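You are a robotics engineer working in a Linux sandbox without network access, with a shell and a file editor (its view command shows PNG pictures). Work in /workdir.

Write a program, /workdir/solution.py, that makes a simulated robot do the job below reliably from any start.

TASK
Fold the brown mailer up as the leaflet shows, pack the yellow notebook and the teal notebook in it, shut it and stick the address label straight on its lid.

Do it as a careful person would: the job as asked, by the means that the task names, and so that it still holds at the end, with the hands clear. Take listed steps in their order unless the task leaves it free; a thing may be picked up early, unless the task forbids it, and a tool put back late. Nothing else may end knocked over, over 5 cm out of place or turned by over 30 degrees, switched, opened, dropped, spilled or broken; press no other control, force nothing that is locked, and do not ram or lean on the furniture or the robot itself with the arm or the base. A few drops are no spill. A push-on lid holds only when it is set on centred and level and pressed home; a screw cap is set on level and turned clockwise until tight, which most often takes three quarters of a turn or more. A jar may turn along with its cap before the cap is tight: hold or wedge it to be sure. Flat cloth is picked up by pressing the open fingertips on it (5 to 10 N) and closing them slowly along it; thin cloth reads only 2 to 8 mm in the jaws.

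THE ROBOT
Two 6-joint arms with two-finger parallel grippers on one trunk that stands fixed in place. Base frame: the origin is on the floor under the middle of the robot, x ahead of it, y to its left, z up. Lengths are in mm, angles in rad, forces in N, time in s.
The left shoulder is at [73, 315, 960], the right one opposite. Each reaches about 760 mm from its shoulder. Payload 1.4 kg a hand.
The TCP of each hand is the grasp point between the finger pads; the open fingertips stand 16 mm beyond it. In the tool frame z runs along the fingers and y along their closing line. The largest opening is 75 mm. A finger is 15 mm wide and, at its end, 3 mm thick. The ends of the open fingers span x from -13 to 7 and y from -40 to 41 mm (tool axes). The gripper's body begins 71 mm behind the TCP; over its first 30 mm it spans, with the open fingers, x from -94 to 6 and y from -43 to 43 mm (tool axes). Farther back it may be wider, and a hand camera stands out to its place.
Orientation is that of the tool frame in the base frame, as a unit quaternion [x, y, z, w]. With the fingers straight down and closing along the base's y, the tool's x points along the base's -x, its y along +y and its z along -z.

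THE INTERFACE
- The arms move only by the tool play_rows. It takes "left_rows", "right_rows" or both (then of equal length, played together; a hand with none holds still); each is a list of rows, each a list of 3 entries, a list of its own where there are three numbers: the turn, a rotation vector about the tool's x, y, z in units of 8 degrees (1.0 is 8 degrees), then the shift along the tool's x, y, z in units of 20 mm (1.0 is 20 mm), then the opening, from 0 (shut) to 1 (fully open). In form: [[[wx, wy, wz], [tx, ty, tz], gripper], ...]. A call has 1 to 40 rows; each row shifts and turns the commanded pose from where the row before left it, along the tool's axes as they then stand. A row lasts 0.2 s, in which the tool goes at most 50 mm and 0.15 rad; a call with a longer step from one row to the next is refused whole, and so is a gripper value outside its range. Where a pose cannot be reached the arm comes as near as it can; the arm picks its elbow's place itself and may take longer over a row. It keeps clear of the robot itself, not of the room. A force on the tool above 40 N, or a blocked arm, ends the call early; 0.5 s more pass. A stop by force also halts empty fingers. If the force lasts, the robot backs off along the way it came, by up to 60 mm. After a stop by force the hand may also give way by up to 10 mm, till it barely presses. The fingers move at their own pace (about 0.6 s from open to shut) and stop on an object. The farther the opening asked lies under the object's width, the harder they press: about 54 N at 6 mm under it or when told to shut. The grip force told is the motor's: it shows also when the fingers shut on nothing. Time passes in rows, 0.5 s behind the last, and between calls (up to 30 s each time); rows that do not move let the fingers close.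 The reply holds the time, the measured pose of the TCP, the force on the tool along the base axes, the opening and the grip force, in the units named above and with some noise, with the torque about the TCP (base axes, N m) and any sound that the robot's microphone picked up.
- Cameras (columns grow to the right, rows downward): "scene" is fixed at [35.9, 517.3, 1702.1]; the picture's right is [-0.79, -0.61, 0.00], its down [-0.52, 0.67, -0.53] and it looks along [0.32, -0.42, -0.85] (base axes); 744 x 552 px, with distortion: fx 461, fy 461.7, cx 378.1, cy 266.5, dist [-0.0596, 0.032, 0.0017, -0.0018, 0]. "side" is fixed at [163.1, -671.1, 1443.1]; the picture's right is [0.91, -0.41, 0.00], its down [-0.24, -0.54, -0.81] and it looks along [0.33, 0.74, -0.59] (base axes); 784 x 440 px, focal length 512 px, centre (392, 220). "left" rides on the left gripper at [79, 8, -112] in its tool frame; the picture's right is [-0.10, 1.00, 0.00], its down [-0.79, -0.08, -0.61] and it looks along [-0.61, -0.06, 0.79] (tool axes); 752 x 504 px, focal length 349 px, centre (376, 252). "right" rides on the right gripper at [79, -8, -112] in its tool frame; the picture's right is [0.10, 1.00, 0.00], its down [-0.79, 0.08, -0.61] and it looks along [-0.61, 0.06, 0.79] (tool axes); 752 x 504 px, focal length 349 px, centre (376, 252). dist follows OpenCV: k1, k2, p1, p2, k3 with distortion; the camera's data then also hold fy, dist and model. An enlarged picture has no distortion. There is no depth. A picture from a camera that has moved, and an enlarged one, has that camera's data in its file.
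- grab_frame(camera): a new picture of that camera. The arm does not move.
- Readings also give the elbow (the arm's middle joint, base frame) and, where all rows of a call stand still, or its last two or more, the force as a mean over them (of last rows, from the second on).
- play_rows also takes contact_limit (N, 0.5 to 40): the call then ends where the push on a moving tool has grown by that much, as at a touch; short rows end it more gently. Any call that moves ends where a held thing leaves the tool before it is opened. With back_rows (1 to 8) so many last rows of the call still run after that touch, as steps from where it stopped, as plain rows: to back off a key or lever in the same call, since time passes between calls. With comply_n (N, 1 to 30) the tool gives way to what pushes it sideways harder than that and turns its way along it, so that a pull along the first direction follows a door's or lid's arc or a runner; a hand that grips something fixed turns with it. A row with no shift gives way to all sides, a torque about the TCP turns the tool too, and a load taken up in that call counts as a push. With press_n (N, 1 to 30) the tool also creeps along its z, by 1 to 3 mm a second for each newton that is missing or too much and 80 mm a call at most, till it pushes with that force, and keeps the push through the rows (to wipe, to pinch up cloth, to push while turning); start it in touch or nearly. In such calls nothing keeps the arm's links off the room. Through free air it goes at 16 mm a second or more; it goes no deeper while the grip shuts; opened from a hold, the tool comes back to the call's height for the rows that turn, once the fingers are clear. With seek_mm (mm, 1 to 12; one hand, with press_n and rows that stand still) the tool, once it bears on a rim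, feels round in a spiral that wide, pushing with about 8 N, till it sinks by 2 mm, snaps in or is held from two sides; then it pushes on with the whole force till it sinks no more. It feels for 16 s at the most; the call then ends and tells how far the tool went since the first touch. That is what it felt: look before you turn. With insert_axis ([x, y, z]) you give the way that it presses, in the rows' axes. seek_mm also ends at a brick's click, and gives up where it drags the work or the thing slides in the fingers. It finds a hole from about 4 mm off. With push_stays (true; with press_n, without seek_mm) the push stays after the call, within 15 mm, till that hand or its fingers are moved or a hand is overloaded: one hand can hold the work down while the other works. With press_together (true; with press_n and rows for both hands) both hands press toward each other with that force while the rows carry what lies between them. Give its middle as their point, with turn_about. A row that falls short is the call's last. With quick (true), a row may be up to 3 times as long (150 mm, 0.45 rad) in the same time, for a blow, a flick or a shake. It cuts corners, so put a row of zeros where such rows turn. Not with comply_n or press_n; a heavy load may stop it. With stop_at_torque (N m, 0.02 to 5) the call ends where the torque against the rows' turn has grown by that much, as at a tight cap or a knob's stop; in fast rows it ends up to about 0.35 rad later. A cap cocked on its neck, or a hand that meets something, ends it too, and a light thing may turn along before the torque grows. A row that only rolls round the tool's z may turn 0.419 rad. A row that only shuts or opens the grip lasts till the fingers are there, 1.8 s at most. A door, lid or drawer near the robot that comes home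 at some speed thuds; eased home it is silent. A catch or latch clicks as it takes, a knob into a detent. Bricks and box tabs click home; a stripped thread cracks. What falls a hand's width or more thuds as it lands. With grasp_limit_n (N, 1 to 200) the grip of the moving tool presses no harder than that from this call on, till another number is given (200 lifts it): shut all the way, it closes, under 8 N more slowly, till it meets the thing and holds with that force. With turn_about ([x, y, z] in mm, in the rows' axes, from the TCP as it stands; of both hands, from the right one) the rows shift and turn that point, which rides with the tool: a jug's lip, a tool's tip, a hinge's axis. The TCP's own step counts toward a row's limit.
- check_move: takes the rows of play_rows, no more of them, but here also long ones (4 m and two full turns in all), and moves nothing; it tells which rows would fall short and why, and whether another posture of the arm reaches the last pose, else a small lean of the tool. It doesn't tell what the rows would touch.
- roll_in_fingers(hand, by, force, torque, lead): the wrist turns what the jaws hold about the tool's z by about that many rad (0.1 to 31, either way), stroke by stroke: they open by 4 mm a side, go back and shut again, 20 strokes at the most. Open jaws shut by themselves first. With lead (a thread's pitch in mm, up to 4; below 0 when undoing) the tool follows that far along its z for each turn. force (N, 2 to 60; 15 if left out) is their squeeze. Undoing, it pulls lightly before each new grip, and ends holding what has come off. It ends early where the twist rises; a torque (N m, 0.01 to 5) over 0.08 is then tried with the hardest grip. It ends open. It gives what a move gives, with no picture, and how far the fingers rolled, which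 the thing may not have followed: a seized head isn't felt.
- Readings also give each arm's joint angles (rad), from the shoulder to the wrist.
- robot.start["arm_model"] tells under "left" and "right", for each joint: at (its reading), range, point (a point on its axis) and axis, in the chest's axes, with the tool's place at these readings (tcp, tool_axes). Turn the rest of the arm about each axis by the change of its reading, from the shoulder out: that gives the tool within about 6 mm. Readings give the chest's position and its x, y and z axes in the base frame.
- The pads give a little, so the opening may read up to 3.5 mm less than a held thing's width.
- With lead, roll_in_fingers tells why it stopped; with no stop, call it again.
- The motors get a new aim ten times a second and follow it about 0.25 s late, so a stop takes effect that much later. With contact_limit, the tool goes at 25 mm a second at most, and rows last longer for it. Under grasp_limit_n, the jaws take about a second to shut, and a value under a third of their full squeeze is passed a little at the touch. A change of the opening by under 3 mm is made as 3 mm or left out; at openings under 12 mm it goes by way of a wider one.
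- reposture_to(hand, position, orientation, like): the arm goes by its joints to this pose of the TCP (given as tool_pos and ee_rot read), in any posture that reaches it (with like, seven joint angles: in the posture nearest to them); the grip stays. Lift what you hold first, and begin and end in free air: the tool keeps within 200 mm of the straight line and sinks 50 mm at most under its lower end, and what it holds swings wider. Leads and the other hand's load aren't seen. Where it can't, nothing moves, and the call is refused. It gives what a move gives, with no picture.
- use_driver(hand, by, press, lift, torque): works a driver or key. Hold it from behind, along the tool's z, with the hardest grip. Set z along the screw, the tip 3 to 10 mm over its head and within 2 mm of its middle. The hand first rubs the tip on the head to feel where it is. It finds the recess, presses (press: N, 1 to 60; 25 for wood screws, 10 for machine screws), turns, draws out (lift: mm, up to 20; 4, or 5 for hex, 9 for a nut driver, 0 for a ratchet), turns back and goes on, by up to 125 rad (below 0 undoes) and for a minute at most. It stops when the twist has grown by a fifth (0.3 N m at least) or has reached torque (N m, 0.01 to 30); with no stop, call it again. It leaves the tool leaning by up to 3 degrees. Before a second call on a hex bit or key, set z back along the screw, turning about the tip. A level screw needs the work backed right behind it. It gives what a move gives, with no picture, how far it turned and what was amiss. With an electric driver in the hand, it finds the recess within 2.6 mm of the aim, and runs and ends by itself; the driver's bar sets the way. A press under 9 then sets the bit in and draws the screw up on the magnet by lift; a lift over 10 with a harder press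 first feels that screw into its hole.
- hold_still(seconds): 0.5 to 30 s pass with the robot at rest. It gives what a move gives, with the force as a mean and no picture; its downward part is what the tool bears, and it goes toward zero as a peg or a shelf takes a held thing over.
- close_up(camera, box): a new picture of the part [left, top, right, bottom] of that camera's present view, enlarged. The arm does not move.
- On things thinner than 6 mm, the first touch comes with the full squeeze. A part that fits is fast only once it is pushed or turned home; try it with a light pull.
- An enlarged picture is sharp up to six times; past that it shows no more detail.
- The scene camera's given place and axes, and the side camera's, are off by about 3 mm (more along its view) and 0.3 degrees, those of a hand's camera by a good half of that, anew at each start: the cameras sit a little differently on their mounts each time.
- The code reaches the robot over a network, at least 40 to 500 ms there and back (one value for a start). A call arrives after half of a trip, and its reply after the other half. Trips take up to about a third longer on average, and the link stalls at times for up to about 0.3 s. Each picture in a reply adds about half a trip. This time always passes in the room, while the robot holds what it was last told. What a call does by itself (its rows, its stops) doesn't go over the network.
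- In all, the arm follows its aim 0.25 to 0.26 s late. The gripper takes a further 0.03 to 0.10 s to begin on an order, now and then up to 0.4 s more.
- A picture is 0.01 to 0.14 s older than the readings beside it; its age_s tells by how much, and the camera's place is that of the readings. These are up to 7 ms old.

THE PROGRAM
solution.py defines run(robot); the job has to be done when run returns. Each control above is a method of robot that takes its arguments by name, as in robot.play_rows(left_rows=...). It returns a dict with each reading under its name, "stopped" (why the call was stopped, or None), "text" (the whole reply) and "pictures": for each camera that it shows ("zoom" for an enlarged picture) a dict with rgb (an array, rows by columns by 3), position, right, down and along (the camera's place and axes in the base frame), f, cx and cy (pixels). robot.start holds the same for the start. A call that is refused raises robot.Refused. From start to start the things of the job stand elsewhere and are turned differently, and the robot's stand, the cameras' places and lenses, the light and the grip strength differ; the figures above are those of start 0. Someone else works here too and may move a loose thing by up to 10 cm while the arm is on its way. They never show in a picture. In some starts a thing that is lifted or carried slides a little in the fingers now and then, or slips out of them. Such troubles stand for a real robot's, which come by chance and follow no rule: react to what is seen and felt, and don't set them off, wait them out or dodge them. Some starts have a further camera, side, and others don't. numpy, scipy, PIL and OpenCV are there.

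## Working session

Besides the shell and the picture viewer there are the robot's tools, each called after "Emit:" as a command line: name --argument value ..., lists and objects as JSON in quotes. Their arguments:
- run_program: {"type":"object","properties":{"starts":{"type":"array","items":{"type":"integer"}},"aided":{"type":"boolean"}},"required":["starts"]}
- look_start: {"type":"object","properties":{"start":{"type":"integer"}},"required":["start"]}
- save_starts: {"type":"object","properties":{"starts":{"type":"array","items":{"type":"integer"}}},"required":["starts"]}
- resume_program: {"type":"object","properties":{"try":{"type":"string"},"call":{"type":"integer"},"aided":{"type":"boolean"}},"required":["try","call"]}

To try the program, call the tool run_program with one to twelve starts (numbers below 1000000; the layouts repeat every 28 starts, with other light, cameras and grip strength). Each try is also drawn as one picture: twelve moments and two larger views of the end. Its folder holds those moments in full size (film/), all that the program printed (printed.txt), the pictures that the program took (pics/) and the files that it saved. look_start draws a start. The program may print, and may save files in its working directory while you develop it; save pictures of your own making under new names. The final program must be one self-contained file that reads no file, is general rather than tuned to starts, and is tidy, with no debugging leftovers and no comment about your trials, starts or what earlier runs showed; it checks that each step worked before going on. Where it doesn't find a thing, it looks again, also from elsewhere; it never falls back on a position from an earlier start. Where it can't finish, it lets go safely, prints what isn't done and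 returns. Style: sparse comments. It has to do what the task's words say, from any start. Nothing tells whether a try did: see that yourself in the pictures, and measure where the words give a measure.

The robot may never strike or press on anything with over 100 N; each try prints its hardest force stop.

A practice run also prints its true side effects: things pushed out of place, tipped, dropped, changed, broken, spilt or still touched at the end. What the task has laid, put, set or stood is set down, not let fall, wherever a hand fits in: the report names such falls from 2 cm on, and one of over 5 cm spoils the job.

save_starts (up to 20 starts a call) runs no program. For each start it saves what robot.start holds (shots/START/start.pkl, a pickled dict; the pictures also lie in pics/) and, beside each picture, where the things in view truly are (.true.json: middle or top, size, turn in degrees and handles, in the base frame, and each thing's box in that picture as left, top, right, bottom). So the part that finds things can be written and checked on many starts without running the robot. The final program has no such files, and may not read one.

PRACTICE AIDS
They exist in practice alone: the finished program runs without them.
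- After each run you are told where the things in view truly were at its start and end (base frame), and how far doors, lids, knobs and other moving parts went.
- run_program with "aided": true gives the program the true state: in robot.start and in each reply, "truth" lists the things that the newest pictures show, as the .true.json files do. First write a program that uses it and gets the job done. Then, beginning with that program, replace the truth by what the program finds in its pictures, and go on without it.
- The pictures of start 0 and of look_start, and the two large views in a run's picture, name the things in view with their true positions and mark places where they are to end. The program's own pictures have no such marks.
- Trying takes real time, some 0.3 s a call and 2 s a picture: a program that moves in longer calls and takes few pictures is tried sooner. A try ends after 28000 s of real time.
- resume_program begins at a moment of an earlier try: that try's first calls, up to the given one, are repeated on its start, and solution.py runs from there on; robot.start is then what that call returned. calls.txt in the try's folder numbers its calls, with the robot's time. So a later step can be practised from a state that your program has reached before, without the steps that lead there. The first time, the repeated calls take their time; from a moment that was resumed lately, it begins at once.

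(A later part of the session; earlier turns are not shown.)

Emit:
run_program --starts '[22]' --aided true

```text
start 22: the program ran to its end; ended at 83 s after 35 calls; force stops 0; side effects: sampler is still touched; picture: runs/010_start22/film.png
truly, at the start (base frame, mm): brown mailer middle [450.0, 13.0, 761.0], turned -83.0 degrees; yellow notebook middle [465.0, 356.0, 815.0], turned -180.0 degrees; brown mailer inside top [454.0, 14.0, 763.0], turned -83.0 degrees; teal notebook middle [451.0, 302.0, 815.0], turned -180.0 degrees; address label middle [583.0, -292.0, 835.0], turned -88.0 degrees; brown mailer left front ear middle [351.0, 125.0, 761.0], turned to -0.0 degrees (shut 90.0, open 0.0); brown mailer left inner wall middle [429.0, 189.0, 761.0], turned to 0.0 degrees (shut 90.0, open 0.0); brown mailer left wall top middle [432.0, 162.0, 761.0], turned to 0.0 degrees (shut 90.0, open 0.0); brown mailer left outer wall middle [435.0, 135.0, 761.0], turned to 0.0 degrees (shut 90.0, open 0.0); brown mailer front wall middle [364.0, 3.0, 761.0], turned to 0.0 degrees (shut 90.0, open 0.0); brown mailer right front ear middle [379.0, -118.0, 761.0], turned to -0.0 degrees (shut 90.0, open 0.0); sample holder middle [458.0, 329.0, 776.0], turned -105.0 degrees; brown mailer left back ear middle [520.0, 145.0, 761.0], turned to 0.0 degrees (shut 90.0, open 0.0); brown mailer right outer wall middle [464.0, -108.0, 761.0], turned to 0.0 degrees (shut 90.0, open 0.0); brown mailer right wall top middle [467.0, -136.0, 761.0], turned to 0.0 degrees (shut 90.0, open 0.0); brown mailer right inner wall middle [470.0, -162.0, 761.0], turned to 0.0 degrees (shut 90.0, open 0.0)
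truly, at the end (base frame, mm): brown mailer middle [401.0, 12.0, 761.0], turned -81.0 degrees; yellow notebook middle [465.0, 356.0, 815.0], turned -180.0 degrees; brown mailer inside top [405.0, 13.0, 763.0], turned -81.0 degrees; teal notebook middle [451.0, 302.0, 815.0], turned -180.0 degrees; address label middle [583.0, -292.0, 835.0], turned -88.0 degrees; brown mailer left outer wall middle [382.0, 133.0, 762.0], turned to 0.0 degrees (shut 90.0, open 0.0); brown mailer front wall middle [316.0, -1.0, 762.0], turned to -0.0 degrees (shut 90.0, open 0.0); brown mailer left back ear middle [466.0, 147.0, 762.0], turned to 0.0 degrees (shut 90.0, open 0.0); brown mailer right front ear middle [337.0, -122.0, 762.0], turned to 0.0 degrees (shut 90.0, open 0.0); brown mailer back wall middle [487.0, 26.0, 761.0], turned to 0.0 degrees (shut 90.0, open 0.0); brown mailer left wall top middle [377.0, 160.0, 762.0], turned to -0.0 degrees (shut 90.0, open 0.0); brown mailer left inner wall middle [373.0, 187.0, 762.0], turned to -0.0 degrees (shut 90.0, open 0.0); brown mailer right outer wall middle [421.0, -109.0, 762.0], turned to 0.0 degrees (shut 90.0, open 0.0); brown mailer left front ear middle [298.0, 119.0, 762.0], turned to 0.0 degrees (shut 90.0, open 0.0); brown mailer right wall top middle [425.0, -136.0, 762.0], turned to -0.0 degrees (shut 90.0, open 0.0); brown mailer left lid wing middle [556.0, 143.0, 762.0], turned to 0.0 degrees (shut 90.0, open 0.0)
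truly, parts that move: brown mailer left front ear turns from 90 (shut) to 0 (open) degrees: -0 at the start, -0 to -0 on the way, 0 at the end; brown mailer left inner wall turns from 90 (shut) to 0 (open) degrees: 0 at the start, 0 to 0 on the way, -0 at the end; brown mailer left wall top turns from 90 (shut) to 0 (open) degrees: 0 at the start, 0 to 0 on the way, -0 at the end; brown mailer left outer wall turns from 90 (shut) to 0 (open) degrees: 0 at the start, 0 to 0 on the way, 0 at the end; brown mailer front wall turns from 90 (shut) to 0 (open) degrees: 0 at the start, 0 to 0 on the way, -0 at the end; brown mailer right front ear turns from 90 (shut) to 0 (open) degrees: -0 at the start, -0 to -0 on the way, 0 at the end; brown mailer left back ear turns from 90 (shut) to 0 (open) degrees: 0 at the start, 0 to 0 on the way, 0 at the end; brown mailer right outer wall turns from 90 (shut) to 0 (open) degrees: 0 at the start, 0 to 0 on the way, 0 at the end
hold t=6 B=[450, 13, 761, -83, 0]  |l err=[-1.6  2.6 -1.4] w=75
drag t=11 B=[403, 12, 761, -81, 0]  |l err=[19.8 -0.1 -0.4] w=75
[-2.5 -0.9 -6. ]
up t=13 B=[401, 12, 762, -81, 0] 
hold t=19 B=[401, 12, 761, -81, 0]  |l err=[-9.7  4.8 -4.9] w=0
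0.6174954518058953
under t=26 B=[401, 12, 761, -81, 0]  |r err=[-11.2  -0.2  -1.7] w=75
arc -10 t=29 B=[401, 12, 761, -81, 0]  |r err=[-10.3  -0.4  -7.9] w=75
     F [0.6 3.2 0.1]
arc 0 t=31 B=[401, 12, 761, -81, 0]  |r err=[ -9.7  -1.3 -10.2] w=75
     F [0.7 1.5 2.4]
arc 10 t=32 B=[401, 12, 761, -81, 0]  |r err=[-10.1  -1.8 -11.5] w=75
     F [0.7 1.  3.1]
arc 20 t=34 B=[401, 12, 761, -81, 0]  |r err=[-5.9 -0.4 -5.9] w=75
     F [ 0.2  1.8 -0.2]
arc 30 t=36 B=[401, 12, 761, -81, 0]  |r err=[-1.2  2.2  0.2] w=75
     F [ 0.2  0.5 -0.1]
arc 45 t=38 B=[401, 12, 761, -81, 0]  |r err=[-0.8  1.1  0.1] w=75
     F [ 0.1 -0.2  0.3]
arc 60 t=40 B=[401, 12, 761, -81, 0]  |r err=[-0.7  1.4  1. ] w=75
     F [ 0.2  0.1 -0.2]
arc 30 t=42 B=[401, 12, 761, -81, 0]  |r err=[-0.5 -0.8 -0.5] w=75
     F [ 0.3  0.  -0.2]
arc 0 t=44 B=[401, 12, 761, -81, 0]  |r err=[ 0.2 -1.7  4.4] w=75
     F [ 0.1  1.5 -1.9]
arc 60 t=46 B=[401, 12, 761, -81, 0]  |r err=[-1.2  2.1  0. ] w=75
     F [ 0.1  1.3 -1. ]
arc 90 t=48 B=[401, 12, 761, -81, 0]  |r err=[-2.   0.6 -0.1] w=75
     F [ 0.1  0.8 -0.7]
arc 60 t=51 B=[401, 12, 761, -81, 0]  |r err=[-0.  -0.8 -0.4] w=75
     F [ 0.1  0.2 -0.2]
arc 30 t=53 B=[401, 12, 761, -81, 0]  |r err=[-0.5 -0.5 -0.2] w=75
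     F [ 0.2  0.4 -0.3]
arc 90 t=55 B=[401, 12, 761, -81, 0]  |r err=[-1.6  0.  -0.6] w=75
     F [ 0.3  0.6 -0.9]
arc 110 t=58 B=[401, 12, 761, -81, 0]  |r err=[-1.6  1.3 -0.2] w=75
     F [ 0.   1.2 -0.9]
arc 130 t=60 B=[401, 12, 761, -81, 0]  |r err=[-1.4  1.4  0.3] w=75
     F [ 0.   1.1 -0.7]
arc 150 t=62 B=[401, 12, 761, -81, 0]  |r err=[-2.1  0.3  0.7] w=75
     F [-0.   1.5 -1.1]
arc 110 t=65 B=[401, 12, 761, -81, 0]  |r err=[ 0.   0.5 -0.1] w=75
     F [ 0.2  0.4 -0.2]
arc 90 t=67 B=[401, 12, 761, -81, 0]  |r err=[ 0.3 -0.4 -0.1] w=75
     F [ 0.1 -0.1  0.2]
arc 60 t=69 B=[401, 12, 761, -81, 0]  |r err=[ 0.1 -1.1  0.4] w=75
     F [-0.2  0.4  0.6]
arc 30 t=71 B=[401, 12, 761, -81, 0]  |r err=[-1.  -0.7  0.5] w=75
     F [ 0.1  1.1 -0.5]
pic t=82 B=[401, 12, 761, -81, 0]
```

```bash
cd /workdir && ls -la && ls runs
```

```text
total 184
drwxr-xr-x  7 agent agent  4096 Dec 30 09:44 .
drwxr-xr-x 22 root  root   4096 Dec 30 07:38 ..
-rw-r--r--  1 agent agent  7524 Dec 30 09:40 arm.py
-rw-r--r--  1 agent agent   353 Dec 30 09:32 cal22.py
-rw-r--r--  1 agent agent  3309 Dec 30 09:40 core.py
-rw-r--r--  1 agent agent   569 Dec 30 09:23 dev.py
-rw-r--r--  1 agent agent  1712 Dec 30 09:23 e1.py
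-rw-r--r--  1 agent agent  2011 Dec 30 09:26 e2.py
-rw-r--r--  1 agent agent   743 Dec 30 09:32 e3.py
-rw-r--r--  1 agent agent  1843 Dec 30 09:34 e4.py
-rw-r--r--  1 agent agent  1665 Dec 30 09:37 e5.py
-rw-r--r--  1 agent agent  1493 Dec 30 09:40 e6.py
-rw-r--r--  1 agent agent  1526 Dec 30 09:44 e7.py
-rw-r--r--  1 agent agent  2346 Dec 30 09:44 exp.py
-rw-r--r--  1 agent agent  1181 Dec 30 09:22 geo0.py
-rw-r--r--  1 agent agent    84 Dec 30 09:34 mk.sh
-rw-r--r--  1 agent agent  2124 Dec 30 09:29 model.py
drwxr-xr-x  2 agent agent  4096 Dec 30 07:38 pics
drwxr-xr-x 10 agent agent  4096 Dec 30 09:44 runs
drwxr-xr-x 30 agent agent  4096 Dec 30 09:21 shots
-rw-r--r--  1 agent agent   834 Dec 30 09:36 show.py
-rw-r--r--  1 agent agent  3649 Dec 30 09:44 solid.py
-rw-r--r--  1 agent agent 26322 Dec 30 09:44 solution.py
drwxr-xr-x  3 agent agent  4096 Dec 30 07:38 start0
-rw-r--r--  1 agent agent   508 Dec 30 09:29 t1.py
-rw-r--r--  1 agent agent   478 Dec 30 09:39 t10.py
-rw-r--r--  1 agent agent  1942 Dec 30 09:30 t2.py
-rw-r--r--  1 agent agent  2127 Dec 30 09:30 t3.py
-rw-r--r--  1 agent agent   660 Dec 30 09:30 t4.py
-rw-r--r--  1 agent agent  1961 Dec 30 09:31 t5.py
-rw-r--r--  1 agent agent  1038 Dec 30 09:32 t6.py
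-rw-r--r--  1 agent agent  1702 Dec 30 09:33 t7.py
-rw-r--r--  1 agent agent   913 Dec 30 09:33 t8.py
-rw-r--r--  1 agent agent  1549 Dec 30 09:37 t9.py
-rw-r--r--  1 agent agent  2087 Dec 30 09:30 ut.py
drwxr-xr-x  2 agent agent  4096 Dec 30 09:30 v
-rw-r--r--  1 agent agent  4922 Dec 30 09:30 vis.py
003_start0
004_start22
005_start22
006_start22
007_start22
008_start22
009_start22
010_start22
```

```bash
cd /workdir && cat core.py model.py arm.py
```

```text
import numpy as np
import cv2
from scipy.spatial import ConvexHull
from scipy.spatial.transform import Rotation as Rot

np.set_printoptions(precision=1, suppress=True, linewidth=200)
HANDS = ('left', 'right')
X, Y, Z = np.eye(3)
TIP = np.array([0, 0, 16.])


def unit(v):
    v = np.asarray(v, float)
    return v / np.linalg.norm(v)


def rot(v):
    return cv2.Rodrigues(np.asarray(v, float))[0]


def rotvec(R):
    return Rot.from_matrix(R).as_rotvec()


def pose(R=None, p=None):
    T = np.eye(4)
    if R is not None:
        T[:3, :3] = R
    if p is not None:
        T[:3, 3] = p
    return T


def inv(T):
    return pose(T[:3, :3].T, -T[:3, :3].T @ T[:3, 3])


def apply(T, P):
    return np.asarray(P, float) @ T[:3, :3].T + T[:3, 3]


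def hinge(point, axis, angle):
    R = rot(np.asarray(axis, float) * angle)
    return pose(R, point - R @ point)


def aim(z, x):
    """Tool orientation with the fingers along z and the camera side toward x."""
    z = unit(z)
    x = unit(x - np.dot(x, z) * z)
    return np.column_stack([x, np.cross(z, x), z])


def blend(A, B, s):
    return pose(A[:3, :3] @ rot(s * rotvec(A[:3, :3].T @ B[:3, :3])), A[:3, 3] + s * (B[:3, 3] - A[:3, 3]))


def wrap(a):
    return (a + np.pi) % (2 * np.pi) - np.pi


class Chain:
    """Kinematics of one arm; joint vectors have six entries."""
    REST = np.array([0, 0, np.pi / 2, np.pi / 2, np.pi / 2, 0])
    LO = np.array([-2.583, -1.536, 0.035, -1.536, 0.035, -2.059])
    HI = np.array([3.019, 2.059, 3.054, 1.536, 3.107, 2.059])

    def __init__(self, hand):
        s = self.s = 1 if hand == 'left' else -1
        self.base = np.array([60., 300 * s, 960])
        self.points = self.base + np.array([[0, 0, 0], [20, 0, 0], [20, 0, 264], [265, 0, 324], [265, 0, 250], [265, 0, 250.]])
        self.axes = np.array([-s * Z, Y, Y, Y, s * X, s * Z])
        self.tool = pose(np.diag([-1., 1, -1]), self.base + [221, 0, 83.7])

    def links(self, q):
        T, out = np.eye(4), []
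        for p, a, d in zip(self.points, self.axes, q - self.REST):
            T = T @ hinge(p, a, d)
            out.append(T)
        return out

    def fk(self, q):
        return self.links(q)[-1] @ self.tool

    def ik(self, T):
        x, z = T[:3, 0], T[:3, 2]
        w = T[:3, 3] - 166.3 * z - 44 * x - self.base
        az = np.arctan2(w[1], w[0])
        e, n = np.array([np.cos(az), np.sin(az), 0]), np.array([-np.sin(az), np.cos(az), 0])
        pitch = np.arctan2(-z @ e, -z[2])
        side = np.arcsin(np.clip(z @ n, -1, 1))
        r, h = w @ e + 74 * np.sin(pitch) - 20, w[2] + 74 * np.cos(pitch)
        a, b, d = 264., np.hypot(245, 60), np.hypot(r, h)
        bend = np.arccos(np.clip((d * d - a * a - b * b) / (2 * a * b), -1, 1))
        q2 = np.arctan2(r, h) - np.arctan2(b * np.sin(bend), a + b * np.cos(bend))
        q3 = bend + np.arctan2(60, 245)
        q = np.array([-self.s * az, q2, q3, wrap(pitch + np.pi - q2 - q3), np.pi / 2 + self.s * side, 0])
        R = self.fk(q)[:3, :3]
        q[5] = -self.s * np.arctan2(x @ R[:, 1], x @ R[:, 0])
        return q, d - (a + b)

    def margin(self, T):
        """Least distance to a joint's end in rad; negative where the pose is out of reach."""
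        q, over = self.ik(T)
        return min(np.min(q - self.LO), np.min(self.HI - q), -over / 100)


def _mirror(pts):
    return [(-x, y) for x, y in pts[::-1]]


def _panels():
    """name: (parent, a point of the crease, its axis, outline), in the flat blank's frame; z = 0 is mid card."""
    arc = [(82.5 - 22 + 22 * np.cos(a), 253 + 22 * np.sin(a)) for a in np.linspace(0, np.pi / 2, 5)]
    notch = [(11 * np.cos(a), -110.5 + 11 * np.sin(a)) for a in np.linspace(np.pi, 0, 7)]
    P = {'floor': (None, None, None, [(-98.2, -62.5), (98.2, -62.5), (98.2, 62.5), (-98.2, 62.5)]),
         'front': ('floor', (0, -62.5), -X, [(-95, -110.5)] + notch + [(95, -110.5), (95, -62.5), (-95, -62.5)]),
         'back': ('floor', (0, 62.5), X, [(-95, 62.5), (95, 62.5), (95, 110.5), (-95, 110.5)]),
         'lid': ('back', (0, 110.5), X, [(-87.3, 110.5), (87.3, 110.5), (87.3, 232), (-87.3, 232)]),
         'tuck': ('lid', (0, 232), X, [(-82.5, 232), (82.5, 232)] + arc + _mirror(arc))}
    ear = [(95, 65.7), (149.5, 65.7), (153.5, 69.7), (153.5, 93), (128.5, 106.5), (95, 109)]
    side = {'fear': ('front', 95, [(x, -y) for x, y in ear[::-1]]),
            'bear': ('back', 95, ear),
            'outer': ('floor', 98.2, [(98.2, -64), (146.2, -64), (146.2, 64), (98.2, 64)]),
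            'top': ('outer', 146.2, [(146.2, -60), (153, -60), (153, 60), (146.2, 60)]),
            'inner': ('top', 153, [(153, -59.7), (199.2, -57), (199.2, 57), (153, 59.7)]),
            'wing': ('lid', 87.3, [(87.3, 113), (94, 114.5), (101, 119.5), (110, 131), (119, 146.5), (126.4, 165),
                                   (126.4, 212), (87.3, 225.5)])}
    for s, tag in ((1, 'R'), (-1, 'L')):
        for name, (parent, x, pts) in side.items():
            P[name + tag] = (parent + tag if parent in side else parent, (s * x, 0), -s * Y, pts if s > 0 else _mirror(pts))
    return {k: (a, b and np.array([*b, 0.]), c, np.array([(x, y, 0.) for x, y in d])) for k, (a, b, c, d) in P.items()}


PANELS = _panels()


def panel_poses(B, angles):
    out = {}
    for name, (parent, point, axis, _) in PANELS.items():
        out[name] = B if parent is None else out[parent] @ hinge(point, axis, np.radians(angles.get(name, 0)))
    return out


class Arm(Chain):
    """An arm with a model of how its true pose differs from its readings."""
    MASS = np.array([0, 1.47, 0.98, 0.47, 0.4, 0.65])
    CENTRES = np.array([[0, 0, 0], [20, 0, 132], [142, 0, 318], [285, 0, 270], [265, 0, 240], [262, 0, 175.]])
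    FLEX = np.radians([0, 0.07, 0.08, 0.38, 0.9, 0])
    PLAY = np.radians([0.135, 0.02, 0, 0, 0, 0.035])
    STIFF = np.array([80, 80, 80, 10, 10, 10.])
    DRAG = np.radians([0.17, 0.35, 0.25, 0.15, 0.2, 0.22])
    SIGMA = np.r_[np.radians([1.2, 1, 1, 2.5, 2.5, 2.5, 1.2, 1.2, 0.01]), 6, 6, 4, np.radians([0.15] * 3), 2, 2, 2]

    def __init__(self, hand, reading):
        super().__init__(hand)
        self.hand = hand
        self.errors = np.zeros(18)
        self.way = np.zeros(6)
        self.q = None
        self.update(reading)
        self.cmd, self.grip, self.push, self.lead = self.read.copy(), 1.0, np.zeros(3), np.zeros(6)
        self.goal = None
        self.mount = inv(self.read) @ View(reading['pictures'][hand]).T

    def update(self, reading):
        h = self.hand
        self.read = pose(Rot.from_quat(reading[h + '_ee_rot']).as_matrix(), reading[h + '_tool_pos'])
        self.width, self.force = reading[h + '_gripper_width'], np.array(reading[h + '_wrist_force'])
        q = self.ik(self.read)[0]
        if self.q is not None:
            self.way = np.clip(self.way + (q - self.q) / 0.003, -1, 1)
        self.q = q

    def sag(self, q):
        links = np.array(self.links(q))
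        R, t = links[:, :3, :3], links[:, :3, 3]
        at = np.einsum('nij,nj->ni', R, self.points) + t
        centres = np.einsum('nij,nj->ni', R, self.base + self.CENTRES) + t
        mass = np.cumsum(self.MASS[::-1])[::-1]
        moment = np.cumsum((centres * self.MASS[:, None])[::-1], 0)[::-1] - mass[:, None] * at
        return self.FLEX * 9.81e-3 * (np.cross(moment, -Z) * np.einsum('nij,nj->ni', R, self.axes)).sum(1)

    def stand(self, errors):
        return nudge(pose(None, self.base), errors[6:12]) @ pose(None, -self.base)

    def loaded(self):
        return self.q + self.sag(self.q) - self.PLAY * self.way

    def true(self, q=None, errors=None):
        """The tool's true pose for loaded joint angles (the present ones if none are given)."""
        e = self.errors if errors is None else errors
        return self.stand(e) @ self.fk((self.loaded() if q is None else q) + e[:6])

    def camera(self, q=None, errors=None):
        return nudge(self.true(q, errors) @ self.mount, (self.errors if errors is None else errors)[12:])

    def joints_for(self, T):
        q = self.ik(inv(self.stand(self.errors)) @ T)[0] - self.errors[:6]
        return q - self.sag(q)

    def command(self, q, push, lead):
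        """The pose to command so that the joints come to q while the fingertips push with a force."""
        q = q + self.DRAG * lead
        if push.any():
            links = self.links(q)
            tip = apply(links[-1] @ self.tool, TIP)
            torque = [np.cross(T[:3, :3] @ a, tip - apply(T, p)) @ push / 1000 for T, a, p in zip(links, self.axes, self.points)]
            q = q + (1 / self.STIFF + self.FLEX) * torque
        return self.fk(q)

    def slack(self, T):
        T = inv(self.stand(self.errors)) @ T
        q, over = self.ik(T)
        q = q - self.errors[:6]
        return min(np.min(q - self.LO), np.min(self.HI - q), -over / 100)


class Rig:
    """Moves both arms along paths of true poses."""

    def __init__(self, robot):
        self.robot, self.reply = robot, robot.start
        self.arms = {h: Arm(h, robot.start) for h in HANDS}

    def __getitem__(self, hand):
        return self.arms[hand]

    def send(self, aims, **options):
        """aims: per hand, one (commanded pose, opening) for each row."""
        n = len(next(iter(aims.values())))
        for i in range(0, n, 40):
            rows = {}
            for h, seq in aims.items():
                arm, rows[h + '_rows'] = self[h], []
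                for T, g in seq[i:i + 40]:
                    D = inv(arm.cmd) @ T
                    rows[h + '_rows'].append([(rotvec(D[:3, :3]) / np.radians(8)).tolist(), (D[:3, 3] / 20).tolist(), float(g)])
                    arm.cmd, arm.grip = T, g
            self.take(self.robot.play_rows(**rows, **options))
            if self.reply['stopped']:
                for h in aims:
                    self[h].cmd = self[h].read.copy()
                return False
        return True

    def take(self, reply):
        self.reply = reply
        for arm in self.arms.values():
            arm.update(reply)

    def drive(self, plans, rest=0, **options):
        """plans: per hand, one (joint angles, opening, push) for each row."""
        aims = {}
        for h, plan in plans.items():
            arm, aims[h] = self[h], []
            before = arm.q
            for q, opening, push in plan:
                arm.lead = np.clip(arm.lead + (q - before) / 0.003, -1, 1)
                aims[h].append((arm.command(q, push, arm.lead), opening))
                before, arm.push = q, push
            aims[h] += aims[h][-1:] * rest
        done = self.send(aims, **options)
        if not done:
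            for h in plans:
                self[h].goal, self[h].push = None, np.zeros(3)
        return done

    def follow(self, paths, step=12.0, turn=0.1, rest=0, **options):
        """paths: per hand, equally many stations (true pose[, opening[, push]]); the way between them is straight."""
        now = {h: (self[h].true() if self[h].goal is None else self[h].goal, self[h].grip, self[h].push) for h in paths}
        plans = {h: [] for h in paths}
        for stations in zip(*paths.values()):
            goal = {}
            for h, s in zip(paths, stations):
                s = (s if isinstance(s, tuple) else (s,)) + (None, None)
                goal[h] = tuple(old if new is None else np.asarray(new, float) for old, new in zip(now[h], s))
            n = 1
            for h in paths:
                D = inv(now[h][0]) @ goal[h][0]
                n = max(n, np.linalg.norm(D[:3, 3]) / step, np.linalg.norm(rotvec(D[:3, :3])) / turn,
                        np.linalg.norm(goal[h][2] - now[h][2]) / 4)
            n = int(np.ceil(n - 1e-3))
            for h in paths:
                (A, ga, fa), (B, gb, fb) = now[h], goal[h]
                plans[h] += [(self[h].joints_for(blend(A, B, s)), ga + (gb - ga) * s, fa + (fb - fa) * s) for s in np.arange(1, n + 1) / n]
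            now = goal
        for h in paths:
            self[h].goal = now[h][0]
        return self.drive(plans, rest, **options)

    def go(self, hand, *stations, **options):
        return self.follow({hand: stations}, **options)

    def swing(self, goals, rest=0):
        """Through free air by the joints; goals: per hand, (true pose, opening)."""
        ends = {h: (self[h].q, self[h].joints_for(T)) for h, (T, _) in goals.items()}
        n = 1
        for h, (a, b) in ends.items():
            self[h].goal = goals[h][0]
            way = [self[h].fk(a + (b - a) * s) for s in np.linspace(0, 1, 9)]
            for A, B in zip(way, way[1:]):
                D = inv(A) @ B
                n = max(n, int(np.ceil(8 * max(np.linalg.norm(D[:3, 3]) / 34, np.linalg.norm(rotvec(D[:3, :3])) / 0.125))))
        return self.drive({h: [(a + (b - a) * k / n, goals[h][1], np.zeros(3)) for k in range(1, n + 1)] for h, (a, b) in ends.items()}, rest)

    def jaws(self, hand, opening, **options):
        return self.send({hand: [(self[hand].cmd, opening)]}, **options)
```

```bash
cd /workdir && cat vis.py solid.py exp.py cal22.py dev.py mk.sh e7.py ut.py show.py
```

```text
class View:
    """One picture with its camera; T is the camera's pose (right, down, along)."""

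    def __init__(self, pic):
        self.rgb = np.asarray(pic['rgb'], np.float32)
        U, _, V = np.linalg.svd(np.column_stack([pic['right'], pic['down'], pic['along']]))
        self.T = pose(U @ V, pic['position'])
        self.f = np.array([pic['f'], pic.get('fy') or pic['f']])
        self.c = np.array([pic['cx'], pic['cy']]) - 0.5
        self.dist = pic.get('dist')
        self.h, self.w = self.rgb.shape[:2]
        self.balance()

    def balance(self):
        px = self.rgb[::4, ::4].reshape(-1, 3)
        hi, lo = px.max(1), px.min(1)
        grey = px[(hi - lo < 0.24 * hi) & (hi > 70) & (hi < 250)]
        gain = np.ones(3)
        if len(grey) > 200:
            grey = grey[grey[:, 1] > np.percentile(grey[:, 1], 40)]
            gain = np.median(grey[:, 1:2] / grey, axis=0)
        self.rgb = self.rgb * gain.astype(np.float32)
        r, g, b = cv2.GaussianBlur(self.rgb, (0, 0), 0.7).transpose(2, 0, 1)
        self.warm, self.light = r - b, (r + g + b) / 3
        self.card = (r - b > 0.24 * r) & (r - b < 0.66 * r) & (g > 0.62 * r) & (g < 0.9 * r) & (r > 45)

    def project(self, P, T=None):
        T = self.T if T is None else T
        C = (np.asarray(P, float) - T[:3, 3]) @ T[:3, :3]
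        xy = C[..., :2] / np.maximum(C[..., 2:], 1)
        if self.dist is not None:
            k1, k2, p1, p2, k3 = self.dist
            x, y = xy[..., 0], xy[..., 1]
            r2 = x * x + y * y
            g = 1 + k1 * r2 + k2 * r2 ** 2 + k3 * r2 ** 3
            xy = np.stack([x * g + 2 * p1 * x * y + p2 * (r2 + 2 * x * x), y * g + p1 * (r2 + 2 * y * y) + 2 * p2 * x * y], -1)
        return xy * self.f + self.c

    def inside(self, uv, pad=0):
        return (uv[..., 0] >= pad) & (uv[..., 0] < self.w - 1 - pad) & (uv[..., 1] >= pad) & (uv[..., 1] < self.h - 1 - pad)


def sample(image, uv, border=0):
    uv = np.clip(uv, -1e4, 1e4).astype(np.float32)
    flat = uv.reshape(-1, uv.shape[-2], 2) if uv.ndim > 2 else uv[None]
    out = cv2.remap(image.astype(np.float32), flat[..., 0], flat[..., 1], cv2.INTER_LINEAR, borderValue=(border,) * 4)
    return out.reshape(uv.shape[:-1] + image.shape[2:])


def nudge(T, d):
    """T turned by d[:3] (rad) and shifted by d[3:] (mm), both in its own axes."""
    return T @ pose(rot(d[:3]), d[3:])


def solve(residual, x, steps, prior=None, scale=1.0, rounds=3):
    """Robust Gauss-Newton; prior is (mean, sigma). Returns the estimate and its information matrix."""
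    x = np.array(x, float)
    mean, sigma = prior if prior is not None else (x.copy(), np.asarray(steps) * 1e4)
    for _ in range(rounds):
        r = residual(x)
        J = np.column_stack([(residual(x + e * s) - r) / s for e, s in zip(np.eye(len(x)), steps)])
        w = 1 / (1 + (r / scale) ** 2) ** 2 / scale ** 2
        H = J.T @ (J * w[:, None]) + np.diag(1 / np.asarray(sigma) ** 2)
        x -= np.linalg.solve(H, J.T @ (w * r) + (x - mean) / np.asarray(sigma) ** 2)
    return x, H


def _cut_edges(step=4.0):
    """Points on the cut edges of each panel, with the outward direction there."""
    out = {}
    for name, (_, _, _, poly) in PANELS.items():
        pts, nrm = [], []
        for a, b in zip(poly, np.roll(poly, -1, 0)):
            L = np.linalg.norm(b - a)
            n = np.cross((b - a) / L, Z)
            k = max(1, int(L / step))
            for p in a + (b - a) * (np.arange(k)[:, None] + 0.5) / k:
                probe = tuple((p + 0.6 * n)[:2])
                if all(cv2.pointPolygonTest(o[3][:, :2].astype(np.float32), probe, False) < 0 for o in PANELS.values()):
                    pts.append(p)
                    nrm.append(n)
        out[name] = (np.reshape(pts, (-1, 3)), np.reshape(nrm, (-1, 3)))
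    return out


CUT = _cut_edges()


def _flat_outline():
    P = np.vstack([c[0] for c in CUT.values()])
    N = np.vstack([c[1] for c in CUT.values()])
    ax, ay = np.abs(P[:, 0]), np.abs(P[:, 1])
    keep = ~((ax < 150) & (ay > 61) & (ay < 67)) & ~((ax > 198) & (np.abs(ay - 33) < 14))
    return P[keep] + 1.5 * Z, N[keep]


FLAT, FLAT_OUT = _flat_outline()


def find_edges(view, signal, uv, normal, reach, least):
    """Offsets along the normals (px) of the steepest fall of signal, and whether there is one."""
    t = np.arange(-reach - 1, reach + 1.1, 0.5 if reach < 8 else 1.0)
    line = uv[:, None] + t[None, :, None] * normal[:, None]
    v = sample(signal, line)
    fall = (v[:, :-2] - v[:, 2:]) / (t[2] - t[0])
    fall[(sample(view.hidden, line[:, 1:-1], 1) > 0.01)] = 0
    i = np.argmax(fall * (1 - 0.5 * (t[1:-1] / (reach + 1)) ** 2), 1).clip(1, fall.shape[1] - 2)
    k = np.arange(len(uv))
    a, b, c = fall[k, i - 1], fall[k, i], fall[k, i + 1]
    shift = np.clip((a - c) / np.minimum(a - 2 * b + c, -1e-6) / 2, -1, 1)
    return t[1:-1][i] + shift * (t[1] - t[0]), (b > least) & (a != 0) & (c != 0)


class Solid:
    """A convex body: its faces, and points along its edges."""

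    def __init__(self, corners, step=9.0):
        corners = np.asarray(corners, float)
        hull = ConvexHull(corners)
        self.corners = corners[hull.vertices]
        self.faces = np.unique(np.round(hull.equations, 4), axis=0)
        points = [self.corners]
        for i, (tri, near) in enumerate(zip(hull.simplices, hull.neighbors)):
            for k, j in enumerate(near):
                if j > i and hull.equations[i, :3] @ hull.equations[j, :3] < 0.999:
                    a, b = corners[np.delete(tri, k)]
                    points.append(np.linspace(a, b, int(np.linalg.norm(b - a) / step) + 2)[1:-1])
        self.points = np.vstack(points)
        self.centre = (corners.min(0) + corners.max(0)) / 2
        self.radius = np.linalg.norm(corners - self.centre, axis=1).max()

    def distance(self, P):
        return (P @ self.faces[:, :3].T + self.faces[:, 3]).max(-1)


def block(xs, ys, zs, step=14.0):
    return Solid([(x, y, z) for x in xs for y in ys for z in zs], step)


def drum(a, b, r):
    a, b = np.array(a, float), np.array(b, float)
    u = unit(np.cross(b - a, [0.3, 0.5, 0.8]))
    v = np.cross(unit(b - a), u)
    return Solid([p + r * (u * np.cos(t) + v * np.sin(t)) for p in (a, b) for t in np.arange(10) * np.pi / 5], 25)


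def _finger(s):
    cuts = [(16, -6, 3.0), (-12, -31, 6.5), (-45, -64, 20.5), (-56, -93, 23.5), (-70, -93, 23.5)]
    return [Solid([(x, s * y, z) for z, x0, t in pair for x in (x0, 6.5) for y in (0, t)], 5 + 3 * i)
            for i, pair in enumerate(zip(cuts, cuts[1:]))]


FINGERS = {s: _finger(s) for s in (1, -1)}
PALM = [block((-94, 6.5), (-43, 43), (-92, -64)), drum((-44, 0, -92), (-44, 0, -200), 31), block((-94, -70), (-15, 15), (-111, -92))]
CAMERA = {s: [block((70, 101), (8 * s - 13, 8 * s + 13), (-139, -106)), block((-16, 72), (8 * s - 6, 8 * s + 6), (-131, -119))] for s in (1, -1)}
WRIST = [drum((280, 0, 250), (358, 0, 250), 36), drum((265, -38, 324), (265, 38, 324), 36), block((265, 345), (-32, 32), (260, 345), 25)]
FOREARM = block((10, 250), (-32, 32), (285, 358), 25)


def hand_solids(arm, T, opening, q=None):
    """The hand at true pose T, with its wrist and forearm, as (solid, pose) pairs."""
    parts = [(f, T @ pose(None, [0, s * 37.5 * opening, 0])) for s in (1, -1) for f in FINGERS[s]]
    parts += [(p, T) for p in PALM + CAMERA[arm.s]]
    links = arm.links(arm.ik(T)[0] if q is None else q)
    at = pose(None, arm.base)
    return parts + [(w, links[3] @ at) for w in WRIST] + [(FOREARM, links[2] @ at)]


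def gap(first, second, far=40.0):
    """About the least distance between two sets of (solid, pose); far if it is more than that."""
    if not first or not second:
        return far
    ca, cb = (np.array([T[:3, :3] @ s.centre + T[:3, 3] for s, T in parts]) for parts in (first, second))
    apart = np.linalg.norm(ca[:, None] - cb, axis=2) - np.add.outer([s.radius for s, _ in first], [s.radius for s, _ in second])
    for k in np.argsort(apart, axis=None):
        i, j = divmod(k, len(second))
        if apart[i, j] >= far:
            break
        (a, A), (b, B) = first[i], second[j]
        D = inv(B) @ A
        far = min(far, b.distance(apply(D, a.points)).min(), a.distance(apply(inv(D), b.points)).min())
    return far


def lowest(parts):
    return min((s.corners @ T[2, :3]).min() + T[2, 3] for s, T in parts)


CARD = {k: Solid([p + d * Z for p in v[3] for d in (-1.5, 1.5)], 6) for k, v in PANELS.items()}


def card_solids(B, angles, skip=()):
    return [(CARD[k], T) for k, T in panel_poses(B, angles).items() if k not in skip]
def run(robot):
    robot=Log(robot)
    try: body(robot)
    finally: robot.dump()
def setup(robot):
    rig=Rig(robot)
    for h in HANDS: rig[h].errors=np.array(CAL[h])
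    return rig
def zoom(robot,cam,P,half,pics):
    v=View(pics[cam]); u=v.project(P); k=half*v.f[0]/np.linalg.norm(P-v.T[:3,3])
    return robot.close_up(camera=cam,box=[int(max(0,u[0]-k*1.3)),int(max(0,u[1]-k)),int(min(v.w,u[0]+k*1.3)),int(min(v.h,u[1]+k))])
SHORT={'front wall':'front','back wall':'back','lid':'lid','tuck flap':'tuck'}
for _s,_t in (('right','R'),('left','L')):
    SHORT.update({_s+' '+a:b+_t for a,b in (('front ear','fear'),('back ear','bear'),('outer wall','outer'),('wall top','top'),('inner wall','inner'),('lid wing','wing'))})
def tru(reply):
    B=None; A={}
    for t in reply.get('truth',[]):
        if t['name']=='brown mailer': B=(t['centre'],t['yaw'],t['tilt'])
        elif t['name'][13:] in SHORT: A[SHORT[t['name'][13:]]]=t['now']
    return B,A
def say(rig,tag,hand=None,r=None):
    B,A=tru(r or rig.reply); s=f"{tag} t={rig.reply['t']:.0f} B={B and [int(v) for v in [*B[0],*B[1:]]]} "+' '.join(f'{k}={v:.0f}' for k,v in A.items() if abs(v)>.9)
    for h in ([hand] if isinstance(hand,str) else hand or []):
        a=rig[h]; s+=f" |{h[0]} err={(a.true()-a.goal)[:3,3] if a.goal is not None else None} w={a.width:.0f}"
    if rig.reply['stopped']: s+=' STOP '+str(rig.reply['stopped'])
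    if 'sound' in rig.reply['text']: s+=' '+str([l for l in rig.reply['text'].split('\n') if 'sound' in l])
    print(s)
def at(R,p,tip=(0,0,16)): return pose(R,np.asarray(p,float)-R@np.asarray(tip,float))
def lean(d,deg): return -Z*np.cos(np.radians(deg))+unit(d)*np.sin(np.radians(deg))
def truB(rig):
    c,yaw,_=tru(rig.reply)[0]; return pose(rot(Z*np.radians(yaw)),[c[0],c[1],761.5])
def rest_on(R,p,g,tip=(0,0,16),z=-1.5):
    T=at(R,p,tip); low=lowest([(f,T@pose(None,[0,s*37.5*g,0])) for s in (1,-1) for f in FINGERS[s]])
    return pose(None,Z*(z-low))@T
up=lambda d:pose(None,d*Z)
def felt(a):
    """force the tip exerts, from joint deflection"""
    links=a.links(a.q); tip=apply(links[-1]@a.tool,TIP)
    J=np.array([np.cross(T[:3,:3]@ax,tip-apply(T,p))/1000 for T,ax,p in zip(links,a.axes,a.points)])
    tau=a.STIFF*(a.ik(a.cmd)[0]-a.q-a.DRAG*a.way); w=1/(a.STIFF*a.DRAG)
    return np.linalg.lstsq(J*w[:,None],tau*w,rcond=None)[0]
CAL={'left': [-0.00087, -0.00402, 0.00624, 0.02598, 0.01965, 0.01525, 0.00655, -0.02151, 0.0, 6.85918, -3.58934, -2.43368, -0.00184, 9e-05, 0.00011, -0.37142, 2.11545, 0.11157], 'right': [0.01594, -0.00959, -0.00183, -0.05051, 0.04057, 0.04631, 0.00183, -0.00999, 0.0, -9.17433, 0.40168, 0.49329, -0.00017, 0.00061, -1e-05, 2.61806, 0.68982, -2.04773]}
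import pickle, time
class Log:
    def __init__(s,robot):
        s.r=robot; s.start=robot.start; s.Refused=robot.Refused; s.log=[('start',{},s.strip(robot.start))]
    def strip(s,r):
        d={k:v for k,v in r.items() if k!='pictures'}
        d['pictures']={c:{k:v for k,v in p.items() if k!='rgb'} for c,p in r.get('pictures',{}).items()}
        return d
    def __getattr__(s,n):
        f=getattr(s.r,n)
        def g(**k):
            r=f(**k); s.log.append((n,k,s.strip(r))); return r
        return g
    def dump(s): pickle.dump(s.log,open('log.pkl','wb'))
cat core.py model.py vis.py arm.py solid.py cal22.py dev.py exp.py $@ > solution.py
def body(robot):
    rig=setup(robot); pics=robot.start['pictures']
    B=truB(rig)
    def shot():
        return zoom(robot,'scene',apply(B,[0,-10,30]),170,pics)
    RL=aim(lean(X,0),-Y)
    L0=B@rest_on(RL,[-40,20,0],1,z=1.5)
    rig.swing({'left':(up(80)@L0,1),'right':(pose(aim(-Z,-X),[250,-350,950]),1)})
    rig.go('left',up(6)@L0,(L0,1,[0,0,-6]),step=8,rest=1); say(rig,'hold','left')
    G=pose(rot(-Z*np.pi/2),[352,13,761.5]); L1=G@inv(B)@L0
    rig.go('left',L1,step=6,rest=2); say(rig,'drag','left'); print(felt(rig['left']))
    rig.go('left',(up(40)@L1,0,[0,0,0]),rest=1); B=truB(rig); say(rig,'up')
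    RL=aim(lean(X,25),-X)
    L0=B@rest_on(RL,[-55,35,0],0,z=1.5)
    rig.go('left',up(40)@L0,up(6)@L0,(L0,0,[0,0,-18]),step=8,rest=1); say(rig,'hold','left')
    RR=aim(lean(Y,45),X); tip=(0,37.5,16); print(rig['right'].slack(B@at(RR,[55,-130,-15],tip)))
    rig.swing({'right':(B@at(RR,[55,-135,60],tip),1)})
    def arc(a,r=36): return B@at(RR,[55,-62.5-r*np.cos(np.radians(a)),r*np.sin(np.radians(a))],tip)
    rig.go('right',B@at(RR,[55,-135,-16],tip),arc(-22,38),rest=1); say(rig,'under','right'); shot()
    for a in (-10,0,10,20,30,45,60,30,0,60,90,60,30,90,110,130,150,110,90,60,30):
        cur=globals().get('cur',-22); globals()['cur']=a
        rig.go('right',*[arc(b) for b in np.linspace(cur,a,5)[1:]],step=5,rest=1); say(rig,f'arc {a}','right'); print('     F',B[:3,:3].T@felt(rig['right']))
        if a in (90,150): shot()
    rig.take(robot.hold_still(seconds=10)); say(rig,'pic',None,shot())
import json,glob,pickle,numpy as np,cv2
np.set_printoptions(precision=1,suppress=True,linewidth=200)
def loadpic(path):
    p=json.load(open(path[:-4]+'.json'))
    p={k:(np.array(v,float) if isinstance(v,list) else v) for k,v in p.items()}
    p['rgb']=cv2.imread(path)[:,:,::-1].copy()
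    return p
def start(n): return pickle.load(open(f'/workdir/shots/{n}/start.pkl','rb'))
def truth(n):
    th={}
    for f in glob.glob(f'/workdir/shots/{n}/pics/*.true.json'):
        for t in json.load(open(f))['things']: th[t['name']]=t
    return th
def project(p,X):
    X=np.asarray(X,float)-p['position']
    z=X@p['along']; x=X@p['right']/z; y=X@p['down']/z
    if 'dist' in p:
        k1,k2,p1,p2,k3=p['dist']; r2=x*x+y*y; g=1+k1*r2+k2*r2*r2+k3*r2**3
        x,y=x*g+2*p1*x*y+p2*(r2+2*x*x), y*g+p1*(r2+2*y*y)+2*p2*x*y
    uv=np.stack([p['f']*x+p['cx'],p.get('fy',p['f'])*y+p['cy']],-1)
    uv[z<=0]=-1e4
    return uv
def ortho(p,o,ex,ey,w,h):
    u,v=np.meshgrid(np.arange(w),np.arange(h))
    X=np.array(o)+u[...,None]*np.array(ex)+v[...,None]*np.array(ey)
    uv=project(p,X).astype(np.float32)
    return cv2.remap(p['rgb'],uv[...,0],uv[...,1],cv2.INTER_CUBIC)
def save(n,im): cv2.imwrite('/workdir/v/'+n,np.ascontiguousarray(im[:,:,::-1]))
def grid(ims,c):
    ims=list(ims)
    while len(ims)%c: ims.append(ims[0]*0)
    return np.vstack([np.hstack(ims[i:i+c]) for i in range(0,len(ims),c)])
def plot(xs,ys,cols=None,title='',size=(330,250),line=False):
    im=np.full((size[1],size[0],3),255,np.uint8); xs=np.asarray(xs,float); ys=np.asarray(ys,float)
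    x0,x1,y0,y1=xs.min(),xs.max()+1e-9,ys.min(),ys.max()+1e-9
    pts=np.c_[45+(xs-x0)/(x1-x0)*(size[0]-55),size[1]-25-(ys-y0)/(y1-y0)*(size[1]-50)].astype(int)
    for i,p in enumerate(pts): cv2.circle(im,p,3,(0,0,0) if cols is None else ((255,0,0) if cols[i]>0 else (0,0,255)),-1)
    if line: cv2.polylines(im,[pts],False,(100,100,100))
    for t,p in ((title,(60,14)),('%.2f'%y1,(0,28)),('%.2f'%y0,(0,size[1]-22)),('%.2f'%x0,(40,size[1]-5)),('%.2f'%x1,(size[0]-45,size[1]-5))): cv2.putText(im,t,p,0,.45,(0,0,0))
    return im
import sys,glob,cv2,numpy as np
from ut import grid
run=sorted(glob.glob('/workdir/runs/%s*'%(sys.argv[1] if sys.argv[1]!='l' else '')))[-1]
fs=[f for f in sorted(glob.glob(run+'/pics/*.png')) if '/000_' not in f]
if len(sys.argv)>2: fs=eval('fs['+sys.argv[2]+']') if ':' in sys.argv[2] else [fs[int(i)] for i in sys.argv[2].split(',')]
c=int(sys.argv[3]) if len(sys.argv)>3 else 3
W=int(sys.argv[4]) if len(sys.argv)>4 else 560
ims=[]
for f in fs:
    im=cv2.imread(f); im=(255*(im/255)**.75).astype(np.uint8); k=min(W/im.shape[1],W*.74/im.shape[0]); im=cv2.resize(im,None,fx=k,fy=k,interpolation=cv2.INTER_AREA)
    o=np.zeros((int(W*.74)+1,W+1,3),np.uint8); o[:im.shape[0],:im.shape[1]]=im; cv2.putText(o,f.split('/')[-1][:-4],(5,18),0,.6,(0,0,255),2); ims.append(o)
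cv2.imwrite('/workdir/v/a.jpg',grid(ims,c)); print(run,len(fs))
```

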